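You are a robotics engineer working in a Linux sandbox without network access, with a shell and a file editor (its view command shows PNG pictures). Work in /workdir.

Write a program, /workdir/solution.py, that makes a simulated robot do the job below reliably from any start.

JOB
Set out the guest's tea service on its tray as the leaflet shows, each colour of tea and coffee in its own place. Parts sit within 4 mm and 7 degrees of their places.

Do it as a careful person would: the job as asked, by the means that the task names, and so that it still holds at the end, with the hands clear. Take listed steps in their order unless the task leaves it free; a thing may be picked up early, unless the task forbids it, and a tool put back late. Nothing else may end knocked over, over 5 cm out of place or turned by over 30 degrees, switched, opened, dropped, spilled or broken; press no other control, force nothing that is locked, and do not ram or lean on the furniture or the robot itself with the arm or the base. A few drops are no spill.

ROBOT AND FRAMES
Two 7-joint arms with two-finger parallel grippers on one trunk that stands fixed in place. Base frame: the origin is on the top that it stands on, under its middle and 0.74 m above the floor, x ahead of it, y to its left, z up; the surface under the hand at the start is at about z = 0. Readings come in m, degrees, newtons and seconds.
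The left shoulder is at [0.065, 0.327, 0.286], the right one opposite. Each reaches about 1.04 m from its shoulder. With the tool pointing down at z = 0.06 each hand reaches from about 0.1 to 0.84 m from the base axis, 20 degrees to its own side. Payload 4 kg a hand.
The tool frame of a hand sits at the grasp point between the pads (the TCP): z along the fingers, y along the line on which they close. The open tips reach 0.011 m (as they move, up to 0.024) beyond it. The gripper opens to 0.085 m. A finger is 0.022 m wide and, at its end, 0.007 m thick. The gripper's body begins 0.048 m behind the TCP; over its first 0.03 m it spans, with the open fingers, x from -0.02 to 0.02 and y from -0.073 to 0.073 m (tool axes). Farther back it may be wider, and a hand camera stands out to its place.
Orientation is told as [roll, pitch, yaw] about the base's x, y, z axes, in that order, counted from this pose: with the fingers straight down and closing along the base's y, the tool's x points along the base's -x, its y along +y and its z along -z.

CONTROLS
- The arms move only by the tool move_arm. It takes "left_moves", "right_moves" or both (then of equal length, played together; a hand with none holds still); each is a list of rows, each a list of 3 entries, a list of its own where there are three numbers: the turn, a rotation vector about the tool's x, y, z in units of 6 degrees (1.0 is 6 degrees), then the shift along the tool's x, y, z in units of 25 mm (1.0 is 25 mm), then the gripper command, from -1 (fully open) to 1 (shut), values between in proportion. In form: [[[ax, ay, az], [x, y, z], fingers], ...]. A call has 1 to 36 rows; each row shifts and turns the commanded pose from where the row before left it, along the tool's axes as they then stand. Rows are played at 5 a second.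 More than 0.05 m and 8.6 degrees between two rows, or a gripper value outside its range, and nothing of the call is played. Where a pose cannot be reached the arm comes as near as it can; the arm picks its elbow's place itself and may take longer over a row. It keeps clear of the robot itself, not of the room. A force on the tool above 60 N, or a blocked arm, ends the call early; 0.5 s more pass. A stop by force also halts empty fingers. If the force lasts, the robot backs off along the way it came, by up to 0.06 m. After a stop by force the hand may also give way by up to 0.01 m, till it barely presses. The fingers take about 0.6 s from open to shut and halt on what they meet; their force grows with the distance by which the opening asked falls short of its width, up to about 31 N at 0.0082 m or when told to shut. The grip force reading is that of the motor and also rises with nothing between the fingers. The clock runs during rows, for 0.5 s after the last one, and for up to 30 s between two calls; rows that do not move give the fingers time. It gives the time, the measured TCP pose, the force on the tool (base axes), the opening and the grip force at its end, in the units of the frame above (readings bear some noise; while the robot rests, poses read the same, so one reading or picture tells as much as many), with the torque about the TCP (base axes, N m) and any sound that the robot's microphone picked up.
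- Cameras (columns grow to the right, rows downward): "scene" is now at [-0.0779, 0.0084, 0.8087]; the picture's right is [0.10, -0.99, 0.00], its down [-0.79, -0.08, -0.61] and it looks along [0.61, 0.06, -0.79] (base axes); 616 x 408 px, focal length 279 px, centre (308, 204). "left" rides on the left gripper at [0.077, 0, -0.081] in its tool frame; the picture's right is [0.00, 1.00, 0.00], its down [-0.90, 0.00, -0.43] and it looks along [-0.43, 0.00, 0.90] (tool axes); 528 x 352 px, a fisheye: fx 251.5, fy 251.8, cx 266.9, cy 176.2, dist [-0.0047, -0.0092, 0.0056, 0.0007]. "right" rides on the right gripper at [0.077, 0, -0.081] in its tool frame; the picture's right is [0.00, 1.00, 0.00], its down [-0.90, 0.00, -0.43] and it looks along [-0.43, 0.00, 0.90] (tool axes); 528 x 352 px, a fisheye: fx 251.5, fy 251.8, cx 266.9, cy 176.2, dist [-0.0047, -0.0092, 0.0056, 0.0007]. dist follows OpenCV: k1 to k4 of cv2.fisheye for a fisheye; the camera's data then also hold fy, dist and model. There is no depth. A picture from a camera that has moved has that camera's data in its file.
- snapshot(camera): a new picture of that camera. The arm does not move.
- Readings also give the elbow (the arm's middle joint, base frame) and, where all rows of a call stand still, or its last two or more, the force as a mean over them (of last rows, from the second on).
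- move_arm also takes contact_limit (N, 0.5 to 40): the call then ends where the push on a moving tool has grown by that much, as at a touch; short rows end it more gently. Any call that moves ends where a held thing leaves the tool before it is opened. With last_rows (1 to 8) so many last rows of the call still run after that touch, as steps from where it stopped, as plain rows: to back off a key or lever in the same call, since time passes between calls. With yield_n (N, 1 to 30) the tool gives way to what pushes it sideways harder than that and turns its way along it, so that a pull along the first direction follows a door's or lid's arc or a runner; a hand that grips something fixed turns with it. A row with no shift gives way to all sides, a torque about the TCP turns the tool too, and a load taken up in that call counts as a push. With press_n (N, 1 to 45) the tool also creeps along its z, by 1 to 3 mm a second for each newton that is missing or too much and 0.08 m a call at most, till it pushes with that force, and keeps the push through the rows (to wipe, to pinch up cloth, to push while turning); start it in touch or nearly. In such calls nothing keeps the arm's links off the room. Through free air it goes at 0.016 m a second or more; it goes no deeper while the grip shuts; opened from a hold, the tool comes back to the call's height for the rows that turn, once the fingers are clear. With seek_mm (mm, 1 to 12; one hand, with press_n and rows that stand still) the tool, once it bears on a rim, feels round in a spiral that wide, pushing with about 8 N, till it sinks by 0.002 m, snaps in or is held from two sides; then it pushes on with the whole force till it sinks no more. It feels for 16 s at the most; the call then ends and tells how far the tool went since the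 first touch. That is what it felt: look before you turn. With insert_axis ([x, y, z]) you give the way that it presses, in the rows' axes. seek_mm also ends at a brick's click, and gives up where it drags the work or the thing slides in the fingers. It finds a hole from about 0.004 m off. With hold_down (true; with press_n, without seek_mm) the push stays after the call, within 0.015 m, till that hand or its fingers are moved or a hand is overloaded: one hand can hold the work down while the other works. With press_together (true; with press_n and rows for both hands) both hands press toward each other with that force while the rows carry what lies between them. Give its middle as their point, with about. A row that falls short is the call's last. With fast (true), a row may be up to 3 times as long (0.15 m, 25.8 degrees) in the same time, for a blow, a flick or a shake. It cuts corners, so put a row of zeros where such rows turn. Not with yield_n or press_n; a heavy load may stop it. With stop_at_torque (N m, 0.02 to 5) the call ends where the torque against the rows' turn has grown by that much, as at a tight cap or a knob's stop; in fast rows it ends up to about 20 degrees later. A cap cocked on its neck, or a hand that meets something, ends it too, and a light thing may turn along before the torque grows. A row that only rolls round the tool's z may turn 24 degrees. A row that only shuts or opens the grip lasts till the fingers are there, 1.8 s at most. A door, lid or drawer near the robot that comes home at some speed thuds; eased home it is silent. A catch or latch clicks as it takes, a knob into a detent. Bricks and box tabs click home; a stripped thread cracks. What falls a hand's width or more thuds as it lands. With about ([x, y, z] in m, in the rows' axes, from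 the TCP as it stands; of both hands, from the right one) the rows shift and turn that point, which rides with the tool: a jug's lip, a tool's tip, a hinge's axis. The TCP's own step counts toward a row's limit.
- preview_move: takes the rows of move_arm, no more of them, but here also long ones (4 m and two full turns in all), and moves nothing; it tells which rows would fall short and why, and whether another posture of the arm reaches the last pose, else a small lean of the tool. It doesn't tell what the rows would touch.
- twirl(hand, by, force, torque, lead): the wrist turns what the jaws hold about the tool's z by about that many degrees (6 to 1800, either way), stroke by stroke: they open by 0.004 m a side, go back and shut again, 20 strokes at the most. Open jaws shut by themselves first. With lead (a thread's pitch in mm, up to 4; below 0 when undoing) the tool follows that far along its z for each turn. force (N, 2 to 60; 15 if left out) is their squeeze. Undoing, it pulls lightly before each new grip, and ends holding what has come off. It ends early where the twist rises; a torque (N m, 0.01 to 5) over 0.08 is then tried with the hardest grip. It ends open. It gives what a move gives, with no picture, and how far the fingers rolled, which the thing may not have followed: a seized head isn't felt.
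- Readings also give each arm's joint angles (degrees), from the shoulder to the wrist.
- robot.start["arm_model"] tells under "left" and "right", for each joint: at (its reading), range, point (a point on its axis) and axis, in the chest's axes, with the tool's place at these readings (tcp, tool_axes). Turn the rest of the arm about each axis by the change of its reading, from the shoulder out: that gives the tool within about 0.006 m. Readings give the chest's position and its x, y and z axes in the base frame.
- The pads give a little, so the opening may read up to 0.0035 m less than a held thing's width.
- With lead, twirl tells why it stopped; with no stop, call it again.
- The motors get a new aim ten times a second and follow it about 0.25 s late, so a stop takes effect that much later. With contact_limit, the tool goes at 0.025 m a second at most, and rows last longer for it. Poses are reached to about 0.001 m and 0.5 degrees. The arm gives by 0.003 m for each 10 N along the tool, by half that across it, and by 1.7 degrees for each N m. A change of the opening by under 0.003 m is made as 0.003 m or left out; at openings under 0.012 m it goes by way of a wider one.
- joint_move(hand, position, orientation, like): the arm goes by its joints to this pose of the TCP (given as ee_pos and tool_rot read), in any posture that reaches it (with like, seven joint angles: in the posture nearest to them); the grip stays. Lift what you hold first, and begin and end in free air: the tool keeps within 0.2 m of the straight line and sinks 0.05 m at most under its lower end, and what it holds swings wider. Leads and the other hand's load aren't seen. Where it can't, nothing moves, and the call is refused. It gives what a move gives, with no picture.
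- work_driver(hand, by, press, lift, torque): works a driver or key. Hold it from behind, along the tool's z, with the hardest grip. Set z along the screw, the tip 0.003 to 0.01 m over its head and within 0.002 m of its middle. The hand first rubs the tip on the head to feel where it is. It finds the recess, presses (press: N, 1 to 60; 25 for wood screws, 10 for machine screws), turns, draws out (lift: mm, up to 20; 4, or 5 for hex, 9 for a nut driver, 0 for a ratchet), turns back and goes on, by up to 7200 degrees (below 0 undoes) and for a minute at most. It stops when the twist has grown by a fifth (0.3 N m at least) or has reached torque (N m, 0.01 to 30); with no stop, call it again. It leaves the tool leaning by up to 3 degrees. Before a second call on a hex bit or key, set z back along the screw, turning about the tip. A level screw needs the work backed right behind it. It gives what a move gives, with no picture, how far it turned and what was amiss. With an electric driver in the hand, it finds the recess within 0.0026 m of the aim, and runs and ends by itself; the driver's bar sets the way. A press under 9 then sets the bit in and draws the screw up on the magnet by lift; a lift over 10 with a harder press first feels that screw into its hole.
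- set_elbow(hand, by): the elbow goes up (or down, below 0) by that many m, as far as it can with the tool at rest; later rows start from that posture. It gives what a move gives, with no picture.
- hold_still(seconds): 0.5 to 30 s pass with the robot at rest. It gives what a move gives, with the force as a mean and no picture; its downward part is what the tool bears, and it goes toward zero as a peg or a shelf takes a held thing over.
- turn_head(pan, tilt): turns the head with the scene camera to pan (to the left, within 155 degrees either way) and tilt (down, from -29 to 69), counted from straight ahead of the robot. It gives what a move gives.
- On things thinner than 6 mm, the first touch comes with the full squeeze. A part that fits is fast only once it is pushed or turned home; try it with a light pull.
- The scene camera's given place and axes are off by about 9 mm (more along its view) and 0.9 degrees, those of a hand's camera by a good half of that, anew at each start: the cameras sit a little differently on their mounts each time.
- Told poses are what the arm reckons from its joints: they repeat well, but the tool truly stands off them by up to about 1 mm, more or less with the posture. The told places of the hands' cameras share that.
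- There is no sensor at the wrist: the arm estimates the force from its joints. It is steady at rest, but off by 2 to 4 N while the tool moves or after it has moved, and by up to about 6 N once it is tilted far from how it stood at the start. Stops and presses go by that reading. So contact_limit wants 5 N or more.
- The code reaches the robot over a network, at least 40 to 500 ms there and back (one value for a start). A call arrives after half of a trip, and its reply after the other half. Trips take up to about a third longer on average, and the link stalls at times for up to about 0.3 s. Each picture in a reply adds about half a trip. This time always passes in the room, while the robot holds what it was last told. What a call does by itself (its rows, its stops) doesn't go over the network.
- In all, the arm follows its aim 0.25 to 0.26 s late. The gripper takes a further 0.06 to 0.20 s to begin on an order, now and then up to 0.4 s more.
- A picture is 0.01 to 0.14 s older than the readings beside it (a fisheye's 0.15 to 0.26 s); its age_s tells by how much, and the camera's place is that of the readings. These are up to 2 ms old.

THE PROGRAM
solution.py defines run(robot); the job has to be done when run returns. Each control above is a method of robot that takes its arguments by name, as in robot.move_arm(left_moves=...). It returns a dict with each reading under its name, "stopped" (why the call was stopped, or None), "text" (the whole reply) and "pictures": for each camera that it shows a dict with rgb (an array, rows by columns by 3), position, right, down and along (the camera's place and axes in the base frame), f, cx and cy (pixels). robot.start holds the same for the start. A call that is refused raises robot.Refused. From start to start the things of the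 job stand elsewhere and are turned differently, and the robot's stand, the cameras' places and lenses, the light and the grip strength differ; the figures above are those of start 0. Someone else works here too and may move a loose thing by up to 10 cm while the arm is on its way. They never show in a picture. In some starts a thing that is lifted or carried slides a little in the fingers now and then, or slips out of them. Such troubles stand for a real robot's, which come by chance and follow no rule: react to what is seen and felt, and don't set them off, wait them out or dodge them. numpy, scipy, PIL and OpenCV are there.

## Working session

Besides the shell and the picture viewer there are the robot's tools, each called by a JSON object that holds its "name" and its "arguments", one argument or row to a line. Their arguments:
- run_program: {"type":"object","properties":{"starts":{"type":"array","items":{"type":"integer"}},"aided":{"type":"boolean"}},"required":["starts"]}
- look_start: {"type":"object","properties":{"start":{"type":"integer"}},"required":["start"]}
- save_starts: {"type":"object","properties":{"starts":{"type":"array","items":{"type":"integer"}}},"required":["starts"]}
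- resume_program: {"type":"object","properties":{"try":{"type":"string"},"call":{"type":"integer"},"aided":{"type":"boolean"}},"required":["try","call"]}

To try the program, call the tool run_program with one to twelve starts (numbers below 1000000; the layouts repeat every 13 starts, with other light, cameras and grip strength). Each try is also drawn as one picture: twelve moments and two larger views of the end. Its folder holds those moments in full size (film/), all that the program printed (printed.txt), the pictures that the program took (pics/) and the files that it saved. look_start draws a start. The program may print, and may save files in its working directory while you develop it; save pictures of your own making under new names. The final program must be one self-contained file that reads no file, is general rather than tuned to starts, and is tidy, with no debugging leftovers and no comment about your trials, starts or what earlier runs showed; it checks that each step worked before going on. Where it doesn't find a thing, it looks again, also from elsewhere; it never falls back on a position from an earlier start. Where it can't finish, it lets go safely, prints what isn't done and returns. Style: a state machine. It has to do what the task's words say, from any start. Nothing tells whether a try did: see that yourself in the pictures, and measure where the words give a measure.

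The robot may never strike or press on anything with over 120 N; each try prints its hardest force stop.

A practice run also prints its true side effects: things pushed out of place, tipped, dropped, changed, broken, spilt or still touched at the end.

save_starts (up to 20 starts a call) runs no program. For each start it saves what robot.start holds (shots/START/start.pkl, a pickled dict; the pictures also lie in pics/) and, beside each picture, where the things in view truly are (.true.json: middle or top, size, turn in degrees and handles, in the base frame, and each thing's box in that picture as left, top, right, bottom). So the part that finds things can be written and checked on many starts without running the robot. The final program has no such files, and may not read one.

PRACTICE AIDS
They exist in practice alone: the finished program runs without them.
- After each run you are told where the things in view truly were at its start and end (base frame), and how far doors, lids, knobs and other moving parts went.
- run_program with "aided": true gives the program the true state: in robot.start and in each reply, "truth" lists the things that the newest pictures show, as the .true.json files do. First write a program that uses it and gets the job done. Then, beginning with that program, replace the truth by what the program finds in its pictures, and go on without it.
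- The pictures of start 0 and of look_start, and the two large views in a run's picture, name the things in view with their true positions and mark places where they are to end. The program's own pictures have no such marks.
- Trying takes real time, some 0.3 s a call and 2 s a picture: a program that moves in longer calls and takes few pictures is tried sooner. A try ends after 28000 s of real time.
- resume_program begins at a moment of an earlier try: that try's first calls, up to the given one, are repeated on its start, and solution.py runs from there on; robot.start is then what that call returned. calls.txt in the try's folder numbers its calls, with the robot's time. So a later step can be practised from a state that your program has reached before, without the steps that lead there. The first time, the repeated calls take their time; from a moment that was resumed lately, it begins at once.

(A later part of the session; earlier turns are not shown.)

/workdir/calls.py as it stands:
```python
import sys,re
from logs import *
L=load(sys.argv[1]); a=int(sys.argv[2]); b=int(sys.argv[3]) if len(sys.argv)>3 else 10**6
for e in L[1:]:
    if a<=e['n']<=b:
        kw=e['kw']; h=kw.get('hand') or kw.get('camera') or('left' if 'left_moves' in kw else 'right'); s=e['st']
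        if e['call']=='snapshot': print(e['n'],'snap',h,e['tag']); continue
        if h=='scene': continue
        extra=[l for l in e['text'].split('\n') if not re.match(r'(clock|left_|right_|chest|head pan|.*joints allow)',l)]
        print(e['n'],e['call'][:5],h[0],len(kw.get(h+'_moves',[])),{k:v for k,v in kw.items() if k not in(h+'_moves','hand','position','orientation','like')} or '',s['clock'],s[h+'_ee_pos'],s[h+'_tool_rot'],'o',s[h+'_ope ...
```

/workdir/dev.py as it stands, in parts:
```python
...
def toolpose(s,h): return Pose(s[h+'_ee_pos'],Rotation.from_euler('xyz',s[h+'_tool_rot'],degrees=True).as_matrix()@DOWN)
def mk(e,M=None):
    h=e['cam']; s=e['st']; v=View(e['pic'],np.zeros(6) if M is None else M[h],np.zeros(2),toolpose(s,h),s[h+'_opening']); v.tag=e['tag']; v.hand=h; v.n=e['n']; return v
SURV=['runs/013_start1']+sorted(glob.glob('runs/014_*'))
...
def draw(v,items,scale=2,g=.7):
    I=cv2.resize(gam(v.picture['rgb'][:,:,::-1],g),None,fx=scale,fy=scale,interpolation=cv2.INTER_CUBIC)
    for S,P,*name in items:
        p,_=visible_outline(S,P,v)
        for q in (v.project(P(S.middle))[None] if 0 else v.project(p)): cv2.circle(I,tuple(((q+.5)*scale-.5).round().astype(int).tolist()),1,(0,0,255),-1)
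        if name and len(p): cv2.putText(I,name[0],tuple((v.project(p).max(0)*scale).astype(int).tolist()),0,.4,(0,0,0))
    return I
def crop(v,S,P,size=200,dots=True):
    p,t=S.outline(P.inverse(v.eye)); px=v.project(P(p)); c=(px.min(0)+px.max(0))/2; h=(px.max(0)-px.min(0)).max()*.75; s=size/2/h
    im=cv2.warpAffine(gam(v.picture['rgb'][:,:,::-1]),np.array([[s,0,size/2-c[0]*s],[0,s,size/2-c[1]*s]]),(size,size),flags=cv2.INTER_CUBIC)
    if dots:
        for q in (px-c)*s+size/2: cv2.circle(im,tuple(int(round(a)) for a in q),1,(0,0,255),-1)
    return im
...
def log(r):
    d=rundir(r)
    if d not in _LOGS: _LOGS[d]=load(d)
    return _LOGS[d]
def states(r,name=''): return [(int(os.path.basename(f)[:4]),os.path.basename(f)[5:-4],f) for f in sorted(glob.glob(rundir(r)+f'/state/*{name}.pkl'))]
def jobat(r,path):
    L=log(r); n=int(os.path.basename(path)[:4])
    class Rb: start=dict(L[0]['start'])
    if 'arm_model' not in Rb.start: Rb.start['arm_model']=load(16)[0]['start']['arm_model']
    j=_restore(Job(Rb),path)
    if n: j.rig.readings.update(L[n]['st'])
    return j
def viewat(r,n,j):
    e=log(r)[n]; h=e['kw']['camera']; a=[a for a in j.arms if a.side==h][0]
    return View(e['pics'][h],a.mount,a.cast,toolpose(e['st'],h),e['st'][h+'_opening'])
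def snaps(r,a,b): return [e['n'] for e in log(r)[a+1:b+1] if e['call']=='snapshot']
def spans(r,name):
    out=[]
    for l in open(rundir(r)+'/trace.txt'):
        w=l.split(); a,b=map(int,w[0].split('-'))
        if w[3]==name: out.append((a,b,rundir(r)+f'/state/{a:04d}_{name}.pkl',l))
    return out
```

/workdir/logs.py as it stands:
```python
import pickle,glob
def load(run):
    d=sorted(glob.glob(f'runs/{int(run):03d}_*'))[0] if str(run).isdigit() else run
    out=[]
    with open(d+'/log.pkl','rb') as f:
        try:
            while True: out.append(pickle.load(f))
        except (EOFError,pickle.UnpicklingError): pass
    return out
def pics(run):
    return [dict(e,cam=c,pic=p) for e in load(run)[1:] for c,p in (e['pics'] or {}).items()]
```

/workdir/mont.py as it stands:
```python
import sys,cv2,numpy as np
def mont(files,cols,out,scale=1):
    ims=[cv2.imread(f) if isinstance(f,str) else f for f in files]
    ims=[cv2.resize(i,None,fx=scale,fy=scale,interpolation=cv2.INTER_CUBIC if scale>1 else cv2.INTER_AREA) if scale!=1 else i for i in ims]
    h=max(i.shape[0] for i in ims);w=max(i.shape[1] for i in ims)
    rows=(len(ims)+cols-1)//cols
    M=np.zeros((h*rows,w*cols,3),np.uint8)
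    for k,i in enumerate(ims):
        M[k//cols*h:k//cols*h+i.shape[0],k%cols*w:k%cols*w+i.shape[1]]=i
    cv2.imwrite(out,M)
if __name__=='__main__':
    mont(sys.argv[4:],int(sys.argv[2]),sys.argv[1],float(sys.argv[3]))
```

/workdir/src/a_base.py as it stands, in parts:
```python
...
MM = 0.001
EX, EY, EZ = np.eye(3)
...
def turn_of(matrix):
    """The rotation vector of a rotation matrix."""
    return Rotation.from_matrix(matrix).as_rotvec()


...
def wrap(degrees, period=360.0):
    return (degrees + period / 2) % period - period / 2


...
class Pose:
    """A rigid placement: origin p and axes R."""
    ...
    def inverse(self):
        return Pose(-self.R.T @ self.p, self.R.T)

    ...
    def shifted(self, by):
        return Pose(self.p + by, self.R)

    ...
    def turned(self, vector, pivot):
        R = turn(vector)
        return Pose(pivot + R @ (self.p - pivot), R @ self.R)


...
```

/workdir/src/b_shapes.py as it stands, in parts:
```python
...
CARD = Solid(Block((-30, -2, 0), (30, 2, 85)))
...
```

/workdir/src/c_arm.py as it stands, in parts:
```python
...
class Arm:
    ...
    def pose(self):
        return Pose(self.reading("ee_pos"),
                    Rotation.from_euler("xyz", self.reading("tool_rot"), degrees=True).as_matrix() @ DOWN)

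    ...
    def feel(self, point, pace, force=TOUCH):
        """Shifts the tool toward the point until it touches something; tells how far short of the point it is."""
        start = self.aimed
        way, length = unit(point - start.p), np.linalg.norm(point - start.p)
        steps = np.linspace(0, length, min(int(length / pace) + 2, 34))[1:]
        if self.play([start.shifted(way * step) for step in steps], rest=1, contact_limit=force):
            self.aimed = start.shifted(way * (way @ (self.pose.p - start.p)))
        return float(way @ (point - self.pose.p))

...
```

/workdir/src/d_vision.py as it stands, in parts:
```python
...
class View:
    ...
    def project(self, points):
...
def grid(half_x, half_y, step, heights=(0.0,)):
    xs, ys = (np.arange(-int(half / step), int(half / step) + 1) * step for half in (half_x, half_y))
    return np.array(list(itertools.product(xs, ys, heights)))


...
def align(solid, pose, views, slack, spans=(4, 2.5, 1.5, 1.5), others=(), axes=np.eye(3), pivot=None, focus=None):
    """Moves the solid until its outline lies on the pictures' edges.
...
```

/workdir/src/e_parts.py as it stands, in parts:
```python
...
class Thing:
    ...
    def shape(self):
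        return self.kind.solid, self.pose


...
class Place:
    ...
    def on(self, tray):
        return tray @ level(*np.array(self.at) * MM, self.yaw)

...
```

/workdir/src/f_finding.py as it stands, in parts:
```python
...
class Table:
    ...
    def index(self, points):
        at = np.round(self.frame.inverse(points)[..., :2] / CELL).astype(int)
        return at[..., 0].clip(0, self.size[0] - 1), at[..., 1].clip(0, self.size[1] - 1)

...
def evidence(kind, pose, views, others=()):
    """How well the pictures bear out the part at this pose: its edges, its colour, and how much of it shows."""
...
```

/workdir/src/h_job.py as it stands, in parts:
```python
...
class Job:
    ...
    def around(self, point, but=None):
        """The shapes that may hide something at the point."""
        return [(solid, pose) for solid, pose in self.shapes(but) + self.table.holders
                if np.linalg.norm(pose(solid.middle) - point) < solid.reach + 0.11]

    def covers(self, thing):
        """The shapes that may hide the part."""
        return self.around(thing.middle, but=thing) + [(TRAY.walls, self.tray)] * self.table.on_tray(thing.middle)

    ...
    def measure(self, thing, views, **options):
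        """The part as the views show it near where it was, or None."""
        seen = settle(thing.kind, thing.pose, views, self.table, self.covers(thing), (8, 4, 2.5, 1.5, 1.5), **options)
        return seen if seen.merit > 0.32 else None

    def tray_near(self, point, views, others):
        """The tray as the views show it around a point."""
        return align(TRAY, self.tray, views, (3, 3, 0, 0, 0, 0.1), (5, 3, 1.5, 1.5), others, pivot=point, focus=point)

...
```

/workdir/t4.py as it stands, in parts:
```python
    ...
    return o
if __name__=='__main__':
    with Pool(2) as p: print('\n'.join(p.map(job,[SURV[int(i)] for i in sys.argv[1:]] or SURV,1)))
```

```bash
cd /workdir && cat > seats.py <<'E'
from dev import *
r=sys.argv[1]; L=log(r)
for (a,b,f,l) in spans(r,'seat'):
    j=jobat(r,f); h=j.arm.side; pl=j.plan; nom=pl.goal@j.held.inverse; o=''
    for e in L[a+1:b+1]:
        if 'contact_limit' in e['kw'] or 'press_n' in e['kw']:
            P=toolpose(e['st'],h); o+=f" | err {((P.p-j.target.p)/MM).round(1)} rot {np.degrees(turn_of(P.R@j.target.R.T)).round(1)} {(e['stopped'] or '')[:7]}"
    gr=(j.held@pl.grip); 
    print(a,pl.thing.kind.name[:8].ljust(8),j.misses,'o',L[a]['st'][h+'_opening'],L[a]['st'][h+'_gripper_force'],'held',(gr.p/MM).round(1),'aim',((j.target.p-nom.p)[:2]/MM).round(1),o)
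E
python seats.py 017_start20; python seats.py 017_start15 | head -8
```

```text
46 lower di 0 o 0.0029 22.2 held [-0.1 -0.   0.7] aim [ 0.8 -0.2]  | err [ 0.2 -0.4 25.9] rot [ 0.   0.2 -0.2] stopped
50 lower di 1 o 0.0029 21.8 held [-0.1 -0.   0.7] aim [ 0.4 -0.3]  | err [ 0.1 -0.6 25.3] rot [ 0.   0.2 -0.1] stopped
54 lower di 2 o 0.0029 22.2 held [-0.1 -0.   0.7] aim [ 1.9 -0.4]  | err [ 0.  -0.7 25.9] rot [ 0.   0.2 -0.2] stopped
58 lower di 3 o 0.0029 22.6 held [-0.1 -0.   0.7] aim [-0.2 -0.2]  | err [ 0.  -0.3 -0.2] rot [ 0.   0.2 -0.2] stopped
79 upper di 0 o 0.0029 21.6 held [ 0.  -0.   0.2] aim [-0.5 -0.2]  | err [-0.1 -0.4 25.7] rot [-0.   0.2  0.3] stopped
83 upper di 1 o 0.0029 21.6 held [ 0.  -0.   0.2] aim [-0.3 -0.4]  | err [-0.4  0.1 26. ] rot [-0.   0.2  0.3] stopped
87 upper di 2 o 0.0029 22.2 held [ 0.  -0.   0.2] aim [ 0.5 -0.4]  | err [-0.1  0.3 25.9] rot [-0.   0.1  0.3] stopped
91 upper di 3 o 0.0029 21.7 held [ 0.  -0.   0.2] aim [-1.3 -0.5]  | err [-0.3 -0.1 25.6] rot [0.1 0.1 0.3] stopped
95 upper di 4 o 0.0029 22.4 held [ 0.  -0.   0.2] aim [-0.5  0.4]  | err [-0.6  0.1 25.5] rot [-0.   0.2  0.3] stopped
99 upper di 5 o 0.0029 21.9 held [ 0.  -0.   0.2] aim [-0.3 -1.5]  | err [ 0.2  0.2 31.7] rot [-0.   0.2  0.2] stopped
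103 upper di 6 o 0.0029 21.9 held [ 0.  -0.   0.2] aim [ 1.7 -0.4]  | err [-0.3  0.2 25.9] rot [-0.   0.1  0.3] stopped
107 upper di 7 o 0.0029 21.9 held [ 0.  -0.   0.2] aim [-2.6 -0.2]  | err [-0.3  0.3 -0.3] rot [-0.   0.1  0.2] stopped
128 breakfas 0 o 0.0371 10.5 held [-0.7  1.3  0.6] aim [ 1.  -0.3]  | err [ 0.  -0.1 -0.1] rot [ 0.   0.1 -0.1] 
150 mint tea 0 o 0.0371 9.9 held [0.1 1.2 0.7] aim [ 0.7 -0.1]  | err [ 0.3 -0.3  0.1] rot [0.1 0.  0.2] 
171 camomile 0 o 0.0371 10.6 held [-0.7  1.   0. ] aim [-0.4 -0.4]  | err [ 0.5 -0.1  0.3] rot [0.  0.  0.2] 
192 berry te 0 o 0.0368 10.1 held [-0.5  0.6  0.5] aim [ 0.2 -0.4]  | err [0.1 0.1 0.5] rot [-0.3 -0.1 -0.1] 
213 milk pot 0 o 0.0368 15.9 held [0.1 1.4 0.4] aim [-0.6 -0.6]  | err [-0.5  0.   0.2] rot [-0.1  0.   0. ] stopped
234 milk pot 0 o 0.0368 16.6 held [0.4 0.9 0.3] aim [-0.3 -0.1]  | err [0.4 0.2 0.2] rot [-0.  -0.1  0. ] 
255 teal cap 0 o 0.0275 17.8 held [-0.1  0.7  0.7] aim [-0.4 -0.3]  | err [0.5 0.4 0.1] rot [-0.1 -0.1  0.1] stopped
276 teal cap 0 o 0.0275 16.1 held [-0.2  0.7  0.4] aim [ 0.2 -0.3]  | err [-0.1  0.3 -0.1] rot [ 0.2  0.1 -0.2] stopped
297 gold cap 0 o 0.0275 17.9 held [-0.8  0.6  0.5] aim [-0.4 -0.3]  | err [0.9 0.  6.5] rot [ 0.1 -0.1 -0.1] stopped
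301 gold cap 1 o 0.0275 17.6 held [-1.7  0.8  0.3] aim [-0.5 -0. ]  | err [0.7 0.3 0.4] rot [-0.1 -0.3  0.1] stopped
344 gold cap 0 o 0.0275 17.8 held [-0.4  0.5  0.1] aim [-0.1 -0.5]  | err [0.5 0.1 0.1] rot [ 0.  -0.2  0.1] stopped
365 water bo 0 o 0.0287 27.0 held [0.2 0.6 0.7] aim [-0.3 -0.2]  | err [0.8 0.1 0.1] rot [0.1 0.1 0.1] stopped
385 water bo 0 o 0.0287 26.3 held [-0.1  1.5  0.7] aim [ 0.  -0.3]  | err [ 0.   0.4 -0.2] rot [ 0.1  0.1 -0.2] stopped
405 welcome  0 o 0.0041 22.8 held [-0.1  0.  -0.1] aim [ 0.6 -0.2]  | err [ 0.4  0.7 18.4] rot [ 0.1 -0.   0. ] stopped
409 welcome  1 o 0.0041 23.5 held [-0.1  0.  -0.1] aim [ 0.4 -0. ]  | err [ 0.4  0.1 18.3] rot [ 0.1 -0.1  0. ] stopped
413 welcome  2 o 0.0041 23.4 held [-0.1  0.  -0.1] aim [ 1.4 -0.1]  | err [ 0.6  0.8 18.3] rot [ 0.1 -0.   0. ] stopped
417 welcome  3 o 0.0041 23.2 held [-0.1  0.  -0.1] aim [-0.9  0. ]  | err [ 0.3  0.4 -0.6] rot [ 0.1 -0.   0. ] stopped
45 lower di 0 o 0.0028 34.6 held [-0.6 -0.   0.9] aim [0.5 0.3]  | err [-0.3 -0.2  0.1] rot [-0.1  0.1  0.2] stopped
66 upper di 0 o 0.0028 34.1 held [-0.4  0.   0.4] aim [-0.1 -0.2]  | err [ 0.  -0.4 26. ] rot [-0.2 -0.2  0.1] stopped
70 upper di 1 o 0.0028 34.5 held [-0.4  0.   0.4] aim [-0.3 -0.2]  | err [ 0.2  0.8 25.2] rot [-0.1 -0.   0.2] stopped
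74 upper di 2 o 0.0028 35.0 held [-0.4  0.   0.4] aim [ 1.  -0.2]  | err [-0.   0.3 26. ] rot [-0.1 -0.   0.2] stopped
78 upper di 3 o 0.0028 34.7 held [-0.4  0.   0.4] aim [-1.2 -0.2]  | err [0.2 0.7 0.1] rot [ 0.  -0.1  0.1] stopped
99 breakfas 0 o 0.0372 14.8 held [-0.2  0.4  0.6] aim [0.7 0.1]  | err [ 0.3 -0.6  0.7] rot [ 0.2  0.  -0. ] 
120 mint tea 0 o 0.0372 15.4 held [-0.5  0.4  2. ] aim [0.7 0.4]  | err [-0.1  0.2  0.3] rot [0.1 0.2 0.1] 
141 camomile 0 o 0.0372 15.3 held [-0.2  1.1  0.5] aim [ 0.3 -0.1]  | err [-0.2 -0.1  0.7] rot [-0.   0.1  0.3] 
```

```bash
cd /workdir && python calls.py runs/017_start20 314 323 | cut -c1-220; echo; python calls.py runs/017_start15 286 295 | cut -c1-220; cat > t12.py <<'E'
from dev import *
ims=[]
for r,ns in(('017_start20',(314,331)),('017_start15',(286,303))):
    L=log(r); j=jobat(r,[s for s in states(r) if s[0]<=ns[0]][-1][2])
    for n in snaps(r,*ns)[:4]: ims.append(draw(viewat(r,n,j),[],1,.75))
    for e in L[ns[0]:ns[1]]:
        print(e['n'],[(t['centre'],t['tilt']) for t in e['st'].get('truth') or [] if 'capsule' in t['name']])
mont(ims,2,'v/a.png')
E
python t12.py
```

```text
314 snap left approach:gold capsule
315 move_ l 3  611.8 [0.6124, 0.7665, 0.0927] [0.1, 9.9, -119.9] o 0.0429 0.0 F [1.6, -1.5, 0.9]   
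316 move_ l 2  612.9 [0.6126, 0.7664, 0.0873] [0.0, 9.9, -119.9] o 0.0429 0.1 F [1.3, 0.2, 2.2]   
317 move_ l 12 {'contact_limit': 6.0} 615.9 [0.6126, 0.767, 0.0469] [0.0, 9.9, -119.9] o 0.0429 0.1 F [0.5, 0.9, 2.3]   
318 snap left grasp:gold capsule
319 move_ l 3  617.8 [0.6127, 0.767, 0.0473] [0.0, 9.9, -119.9] o 0.0273 18.3 F [0.6, 1.0, 2.2]   
320 move_ l 4  619.3 [0.6127, 0.7671, 0.0588] [0.0, 9.9, -119.9] o 0.0273 17.6 F [1.7, 0.2, 0.7]   
321 move_ l 14  621.7 [0.6271, 0.6159, 0.0747] [0.0, 10.3, -133.8] o 0.0232 0.1 F [1.5, 1.3, 0.3]  stopped in row 9 (left hand): the held thing left the tool; the commanded pose is now the measured one stopped in row 9 (
322 move_ l 3  623.2 [0.6266, 0.616, 0.075] [0.1, 10.1, -133.9] o 0.0423 0.1 F [1.1, 0.1, 0.5]   
323 move_ l 7  625.2 [0.6269, 0.6158, 0.1444] [0.1, 10.1, -133.9] o 0.0423 0.0 F [-0.4, 0.1, -0.6]   

286 snap left approach:gold capsule
287 move_ l 3  653.9 [0.7015, 0.7353, 0.088] [7.6, 12.0, -117.7] o 0.0423 0.0 F [-1.5, -2.0, 0.2]   
288 move_ l 2  655.3 [0.7023, 0.7346, 0.0831] [7.5, 12.0, -117.7] o 0.0423 0.0 F [-1.5, -2.0, 0.9]   
289 move_ l 12 {'contact_limit': 6.0} 658.6 [0.7063, 0.7322, 0.0428] [7.5, 12.0, -117.7] o 0.0423 0.1 F [-0.5, -1.5, 0.4]   
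290 snap left grasp:gold capsule
291 move_ l 3  661.4 [0.7064, 0.7322, 0.043] [7.5, 12.0, -117.7] o 0.0272 19.1 F [-0.3, -1.5, 0.2]   
292 move_ l 3  663.0 [0.7063, 0.7319, 0.0549] [7.5, 12.0, -117.7] o 0.0272 18.8 F [-0.6, -2.0, -1.1]   
293 move_ l 19  665.7 [0.6807, 0.6258, 0.066] [0.6, 14.1, -97.1] o 0.0232 0.0 F [-1.5, -1.7, -0.9]  stopped in row 7 (left hand): the held thing left the tool; the commanded pose is now the measured one stopped in row 7 
294 move_ l 3  667.5 [0.6807, 0.6258, 0.0658] [0.6, 14.1, -97.2] o 0.042 0.1 F [-1.5, -1.7, -0.9]   heard: thud
295 move_ l 7  669.8 [0.6806, 0.626, 0.1359] [0.6, 14.1, -97.2] o 0.042 0.1 F [-1.2, -1.3, -0.6]   
314 [([0.631, 0.551, 0.021], 0), ([0.614, 0.771, 0.023], 0)]
315 [([0.631, 0.551, 0.021], 0), ([0.614, 0.771, 0.023], 0)]
316 [([0.631, 0.551, 0.021], 0), ([0.614, 0.771, 0.023], 0)]
317 [([0.631, 0.551, 0.021], 0), ([0.614, 0.771, 0.023], 0)]
318 [([0.631, 0.551, 0.021], 0), ([0.614, 0.771, 0.023], 0)]
319 [([0.631, 0.551, 0.021], 0), ([0.615, 0.771, 0.023], 0)]
320 [([0.631, 0.551, 0.021], 0), ([0.615, 0.771, 0.035], 0)]
321 [([0.631, 0.551, 0.021], 0), ([0.608, 0.692, 0.023], 0)]
322 [([0.631, 0.551, 0.021], 0), ([0.608, 0.692, 0.023], 0)]
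323 [([0.631, 0.551, 0.021], 0), ([0.608, 0.692, 0.023], 0)]
324 [([0.631, 0.551, 0.021], 0), ([0.608, 0.692, 0.023], 0)]
325 [([0.631, 0.551, 0.021], 0), ([0.608, 0.692, 0.023], 0)]
326 [([0.631, 0.551, 0.021], 0), ([0.608, 0.692, 0.023], 0)]
327 [([0.631, 0.551, 0.021], 0), ([0.608, 0.692, 0.023], 0)]
328 [([0.631, 0.551, 0.021], 0), ([0.608, 0.692, 0.023], 0)]
329 [([0.631, 0.551, 0.021], 0), ([0.608, 0.692, 0.023], 0)]
330 [([0.631, 0.551, 0.021], 0), ([0.608, 0.692, 0.023], 0)]
286 [([0.712, 0.737, 0.019], 19), ([0.631, 0.4, 0.021], 0)]
287 [([0.712, 0.737, 0.019], 19), ([0.631, 0.4, 0.021], 0)]
288 [([0.712, 0.737, 0.019], 19), ([0.631, 0.4, 0.021], 0)]
289 [([0.712, 0.737, 0.019], 19), ([0.631, 0.4, 0.021], 0)]
290 [([0.712, 0.737, 0.019], 19), ([0.631, 0.4, 0.021], 0)]
291 [([0.713, 0.736, 0.019], 20), ([0.631, 0.4, 0.021], 0)]
292 [([0.712, 0.736, 0.031], 20), ([0.631, 0.4, 0.021], 0)]
293 [([0.799, 0.677, -0.117], 38), ([0.631, 0.4, 0.021], 0)]
294 [([0.922, 1.215, -0.726], 179), ([0.631, 0.4, 0.021], 0)]
295 []
296 []
297 []
298 []
299 []
300 []
301 []
302 []
```

View /workdir/v/a.png

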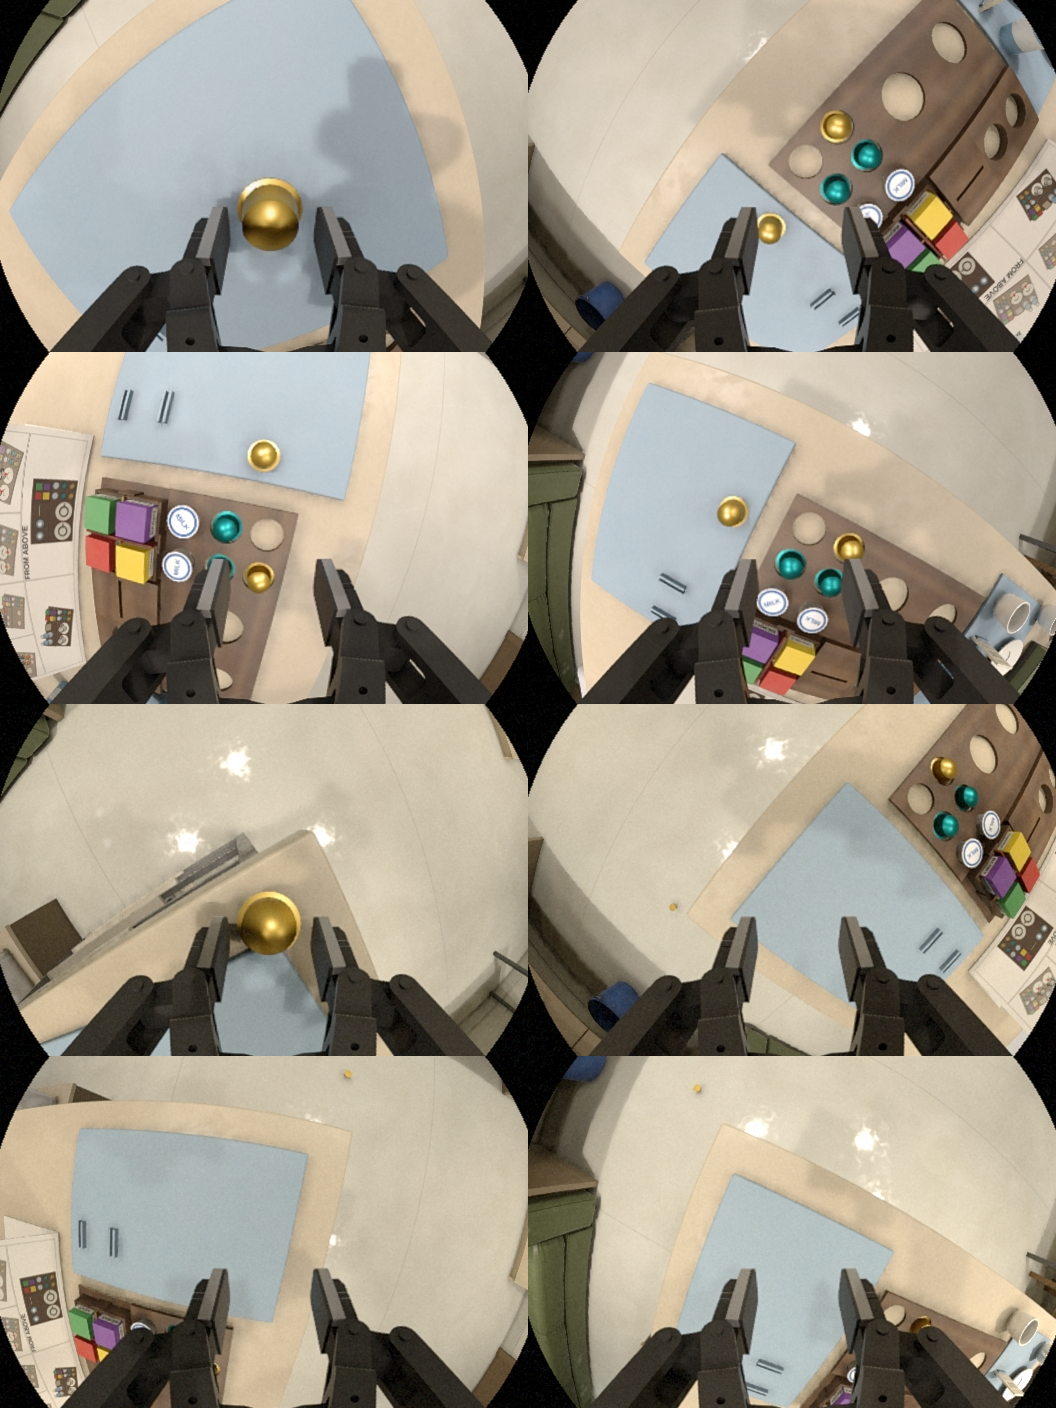

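```bash
cd /workdir && cat runs/011_start0/printed.txt | tail -30 | cut -c1-200; cat > t12.py <<'E'
from dev import *
ims=[]; r='017_start20'; L=log(r)
a,b,f,l=[s for s in spans(r,'verify')][-1]; j=jobat(r,f); th=j.plan.thing; G=th.pose
V=[viewat(r,n,j) for n in snaps(r,a,435)]
for vs in ([V[0]],V[1:]):
    s=j.measure(th,vs,favour=.25); print(s and (s.merit,(s.pose.p-G.p)/MM,s.pose.tilt),evidence(th.kind,G,vs,j.covers(th)))
ims=[crop(v,CARD,G,300) for v in V]
# dividers at pick
for r in('017_start20','017_start15'):
  for a,b,f,l in spans(r,'approach')[:2]:
    j=jobat(r,spans(r,'grasp')[[s[0] for s in spans(r,'grasp')].index(b)][2]); th=j.plan.thing
    T=min(log(r)[b]['st']['truth'],key=lambda t:np.linalg.norm(t['centre']-th.middle)); print(th.kind.name,(th.middle-T['centre'])/MM,th.pose.yaw,(th.pose@j.plan.grip).R[:,0].round(1),j.arm.mount/MM)
    if r[-2:]=='20': ims+=[crop(viewat(r,n,j),th.kind.solid,th.pose,300) for n in snaps(r,a,b+2)]
mont(ims,4,'v/a.png')
E
python t12.py
```

```text
breakfast tea carton 0.032 [0.5477 0.3633 0.0653] o 0.0372 15.0 F [1. 0. 0.]
breakfast tea carton 0.026 [0.5478 0.3633 0.0656] o 0.034 27.2 F [ 0.5 -0.1  2.2]
([0.548, 0.362, 0.063], 0, 90.0)
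([0.549, 0.364, 0.034], 0, 90.0)
coffee capsule 0.031 [0.6122 0.363  0.0417] o 0.0313 0.0 F [ 0.8 -0.2  0. ]
coffee capsule 0.027 [0.6123 0.3628 0.0419] o 0.0284 2.8 F [ 0.8 -0.3  0.2]
coffee capsule 0.023 [0.6123 0.3628 0.0419] o 0.0284 18.1 F [ 0.9 -0.3  0.3]
coffee capsule 0.017 [0.6123 0.3628 0.0419] o 0.0284 30.1 F [ 0.9 -0.3  0.2]
([0.613, 0.364, 0.052], 0, 90.0)
([0.612, 0.364, 0.023], 0, 90.0)
milk 0.038 [0.614  0.4353 0.0427] o 0.0372 0.8 F [-0.4 -1.   3.3]
milk 0.034 [0.6142 0.4354 0.0432] o 0.0376 0.5 F [ 1.6 -1.3  3.2]
milk 0.030 [0.6145 0.4363 0.0434] o 0.0337 0.8 F [0.3 0.3 3. ]
milk 0.024 [0.6142 0.4354 0.0431] o 0.0245 3.5 F [2.  0.  1.6]
None
real s 123 cpu 1 calls 60
Traceback (most recent call last):
  File "solution.py", line 731, in run
    try: _run(REC)
         ~~~~^^^^^
  File "solution.py", line 712, in run
    a.go(Pose(c+[0,0,h+.03],R),rest=2); print(tr(a,name,c)); a.go(Pose(c+[0,0,h+.001],R)); a.open_to(w+.016,3); a.go(a.pose.at_height(.13),rest=2); print(tr(a,name,c))
                                                             ~~~~^^^^^^^^^^^^^^^^^^^^^^^^
  File "solution.py", line 445, in go
    raise Trouble(f"the {self.side} hand fell short: {stopped}")
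<run_path>.Trouble: the left hand fell short: None
(np.float64(0.7223396042286065), array([-1.7937,  8.6414, 19.5   ]), 0.0) (np.float64(0.37895767002421127), np.float64(0.2805305662609282), np.float64(1.0))
(np.float64(0.7847429376524574), array([-3.0502,  0.9827,  0.    ]), 0.0) (np.float64(0.36016264507216955), np.float64(0.2248986295583386), np.float64(2.984035032756771))
lower divider [ 0.9617 -1.6748  0.    ] 89.79007288921962 [0. 1. 0.] [-1.4242  2.7494  3.3641 -2.2605 -2.7786  0.8456]
upper divider [ 0.5285 -1.2908  0.    ] 89.81214380017579 [0. 1. 0.] [-1.4242  2.7494  3.3641 -2.2605 -2.7786  0.8456]
lower divider [-0.0192 -1.2803  0.    ] 90.02360545338121 [-0.  1.  0.] [-0.8739 -1.4802  0.6418 -8.5836 -0.8576  0.5582]
upper divider [-0.0686 -0.9805  0.    ] 90.03016862137605 [-0.  1. -0.] [-0.8739 -1.4802  0.6418 -8.5836 -0.8576  0.5582]
```

View /workdir/v/a.png

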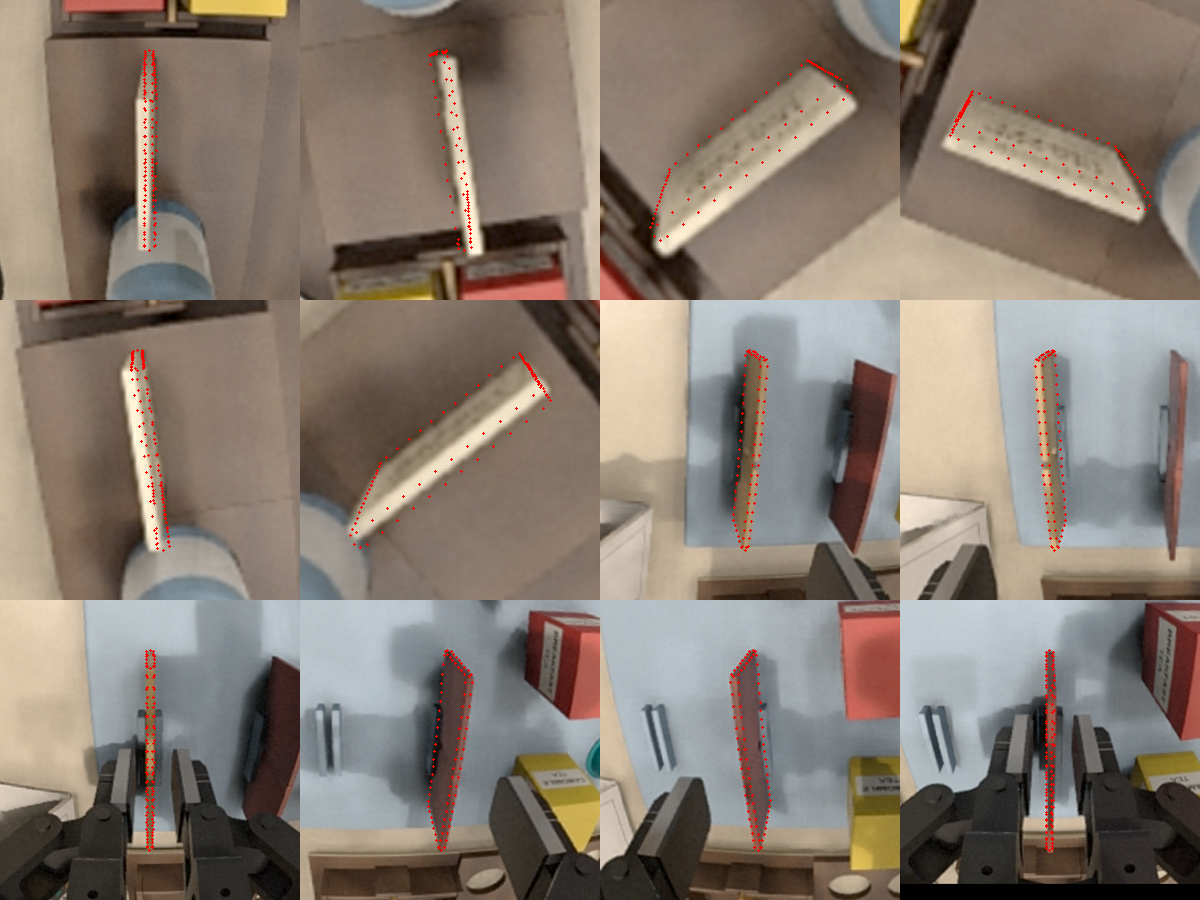

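```bash
cd /workdir && cat > t13.py <<'E'
from dev import *
def plate(kind,held,view,dbg=False):
    solid=kind.solid
    pose=align(solid,view.tool@held,[view],(0,1.5,0,0,0,0),(4,2.5,1.5),axes=view.tool.R).pose
    held=view.tool.inverse@pose
    half,near=solid.pieces[0].half,np.sign(held.R[0,0])
    corners=held(np.array([[near,0,0],[near,0,2],[-near,0,2]])*half)
    def shade(points,by):
        px=(view.project(view.tool(points))+[0,by]).astype(np.float32).reshape(-1,points.shape[-3]*3,2)
        return cv2.remap(T,px[...,0],px[...,1],cv2.INTER_LINEAR).reshape(*points.shape[:-1],-1)
    T=view.tones
    shifts=grid(0.005,0.012,0.25*MM)[:,[0,2,1]]
    best=[]
    for swing in np.arange(-20,20.1,.5):
        moved=Pose().turned(EY*np.radians(swing),EZ*.012)
        pts=(moved(corners)+shifts[:,None])[None]
        step=np.linalg.norm(shade(pts,1)-shade(pts,-1),axis=-1)[0]
        s=np.log(step+2).sum(1)-.06*abs(swing)-np.abs(shifts)@[120,0,60]
        best.append((s.max(),moved.shifted(shifts[s.argmax()]),step[s.argmax()]))
    s,m,st=max(best,key=lambda b:b[0])
    return m@held,st
if __name__=='__main__':
  for r in(16,'017_start20','017_start15'):
    L=log(r)
    for (a,b,f,l) in spans(r,'aim') or spans(r,'seat'):
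        j=jobat(r,f); k=j.plan.thing.kind
        if k.fold!=2: continue
        n=snaps(r,a,b)[0]; v=viewat(r,n,j); h,st=plate(k,j.held,v)
        tr=j.tray_near(j.plan.goal.p,[v],j.around(j.plan.goal.p,but=j.plan.thing)+[(k.solid,v.tool@h)])
        e=[e for e in L[n:] if 'contact_limit' in e['kw']][0]; P=toolpose(e['st'],j.arm.side)
        off=(j.plan.place.on(tr.pose)).inverse@P@h
        print(r,k.name[:6],'d',((h.p-j.held.p)/MM).round(1),np.degrees(turn_of(h.R@j.held.R.T))[1].round(1),st.round(0),'| along,across,z',(off.p/MM).round(1),'yaw',round(wrap(off.yaw,180),2),'tray',round(tr.support,2))
E
python t13.py
```

```text
16 lower  d [-0.5 -0.5 -1.3] -0.0 [30. 25. 59.] | along,across,z [ 0.3 -0.2 26.2] yaw 0.15 tray 0.94
16 upper  d [-0.  -0.5 -0. ] 0.0 [ 28.  13. 105.] | along,across,z [-0.3  0.4  2. ] yaw 0.14 tray 0.86
16 welcom d [-3.9 -0.5 -3.6] -2.5 [19. 36. 83.] | along,across,z [ 4.6 -0.6  2.3] yaw -0.33 tray 0.78
017_start20 lower  d [-0.   1.1 -1.3] 0.0 [61. 32. 15.] | along,across,z [-0.4 -1.2 27.1] yaw -0.16 tray 0.96
017_start20 lower  d [-0.3  1.1 -0.8] 0.0 [45. 31. 13.] | along,across,z [-0.8 -1.  26. ] yaw -0.06 tray 0.96
017_start20 lower  d [-0.   1.  -1.8] 0.0 [60. 32. 15.] | along,across,z [-0.7 -1.9 27.6] yaw -0.16 tray 0.93
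017_start20 lower  d [-9.1  1.3 -7.3] -15.5 [30. 31. 49.] | along,across,z [-9.4 -0.2  7.1] yaw -0.11 tray 0.96
017_start20 upper  d [ 1.   0.9 -1.2] -0.5 [32.  9. 49.] | along,across,z [ 0.7 -1.5 26.9] yaw 0.27 tray 0.87
017_start20 upper  d [ 0.2  1.3 -0.4] -1.0 [26.  9. 49.] | along,across,z [-0.3 -1.4 26.4] yaw 0.25 tray 0.87
017_start20 upper  d [ 0.2  1.1 -0.4] -1.0 [30. 10. 49.] | along,across,z [ 1.  -0.9 26.3] yaw 0.26 tray 0.86
017_start20 upper  d [ 1.   1.3 -1.4] -0.5 [30.  9. 49.] | along,across,z [-0.4 -1.4 27.1] yaw 0.26 tray 0.87
017_start20 upper  d [ 0.2  1.4 -0.7] -0.5 [31. 10. 53.] | along,across,z [-0.5 -0.4 26.2] yaw 0.25 tray 0.87
017_start20 upper  d [ 1.5  1.5 -1.5] -0.0 [29.  9. 50.] | along,across,z [ 1.5 -2.5 33.3] yaw 0.25 tray 0.87
017_start20 upper  d [ 0.7  1.2 -0.9] -0.5 [27.  9. 48.] | along,across,z [ 2.4 -1.1 26.9] yaw 0.26 tray 0.87
017_start20 upper  d [ 0.5  1.  -0.9] -0.5 [29. 11. 52.] | along,across,z [-1.9 -0.8  0.7] yaw 0.17 tray 0.86
017_start20 welcom d [-0.1  1.4 -1.5] 0.5 [49. 16. 64.] | along,across,z [ 0.7 -1.9 19.9] yaw 0.03 tray 0.74
017_start20 welcom d [-0.1  1.3 -1.3] 0.5 [46. 15. 60.] | along,across,z [ 0.2 -2.  19.6] yaw 0.04 tray 0.75
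017_start20 welcom d [ 0.4  1.  -1.8] 0.5 [50. 16. 66.] | along,across,z [ 1.3 -2.7 20.1] yaw 0.03 tray 0.74
017_start20 welcom d [ 0.1  0.8 -1.3] 0.5 [39. 16. 65.] | along,across,z [ 0.6 -0.2  0.7] yaw 0.04 tray 0.77
017_start15 lower  d [ 0.5  0.4 -1.2] -0.0 [42. 27. 27.] | along,across,z [ 0.2 -0.   1.3] yaw 0.21 tray 0.96
017_start15 upper  d [ 3.2 -1.3 10.7] -0.5 [34. 43. 24.] | along,across,z [ 3.4  0.8 15.4] yaw 0.11 tray 0.89
017_start15 upper  d [ 1.4 -1.2 -6. ] -4.0 [42. 37. 33.] | along,across,z [ 1.6  2.  31.2] yaw 0.21 tray 0.89
017_start15 upper  d [ 2.  -1.4 -6.1] -3.5 [39. 34. 33.] | along,across,z [ 2.9  1.6 32.1] yaw 0.2 tray 0.89
017_start15 upper  d [ 0.7 -1.3 -5.5] -4.0 [34. 32. 43.] | along,across,z [-0.   2.1  5.6] yaw 0.11 tray 0.88
```

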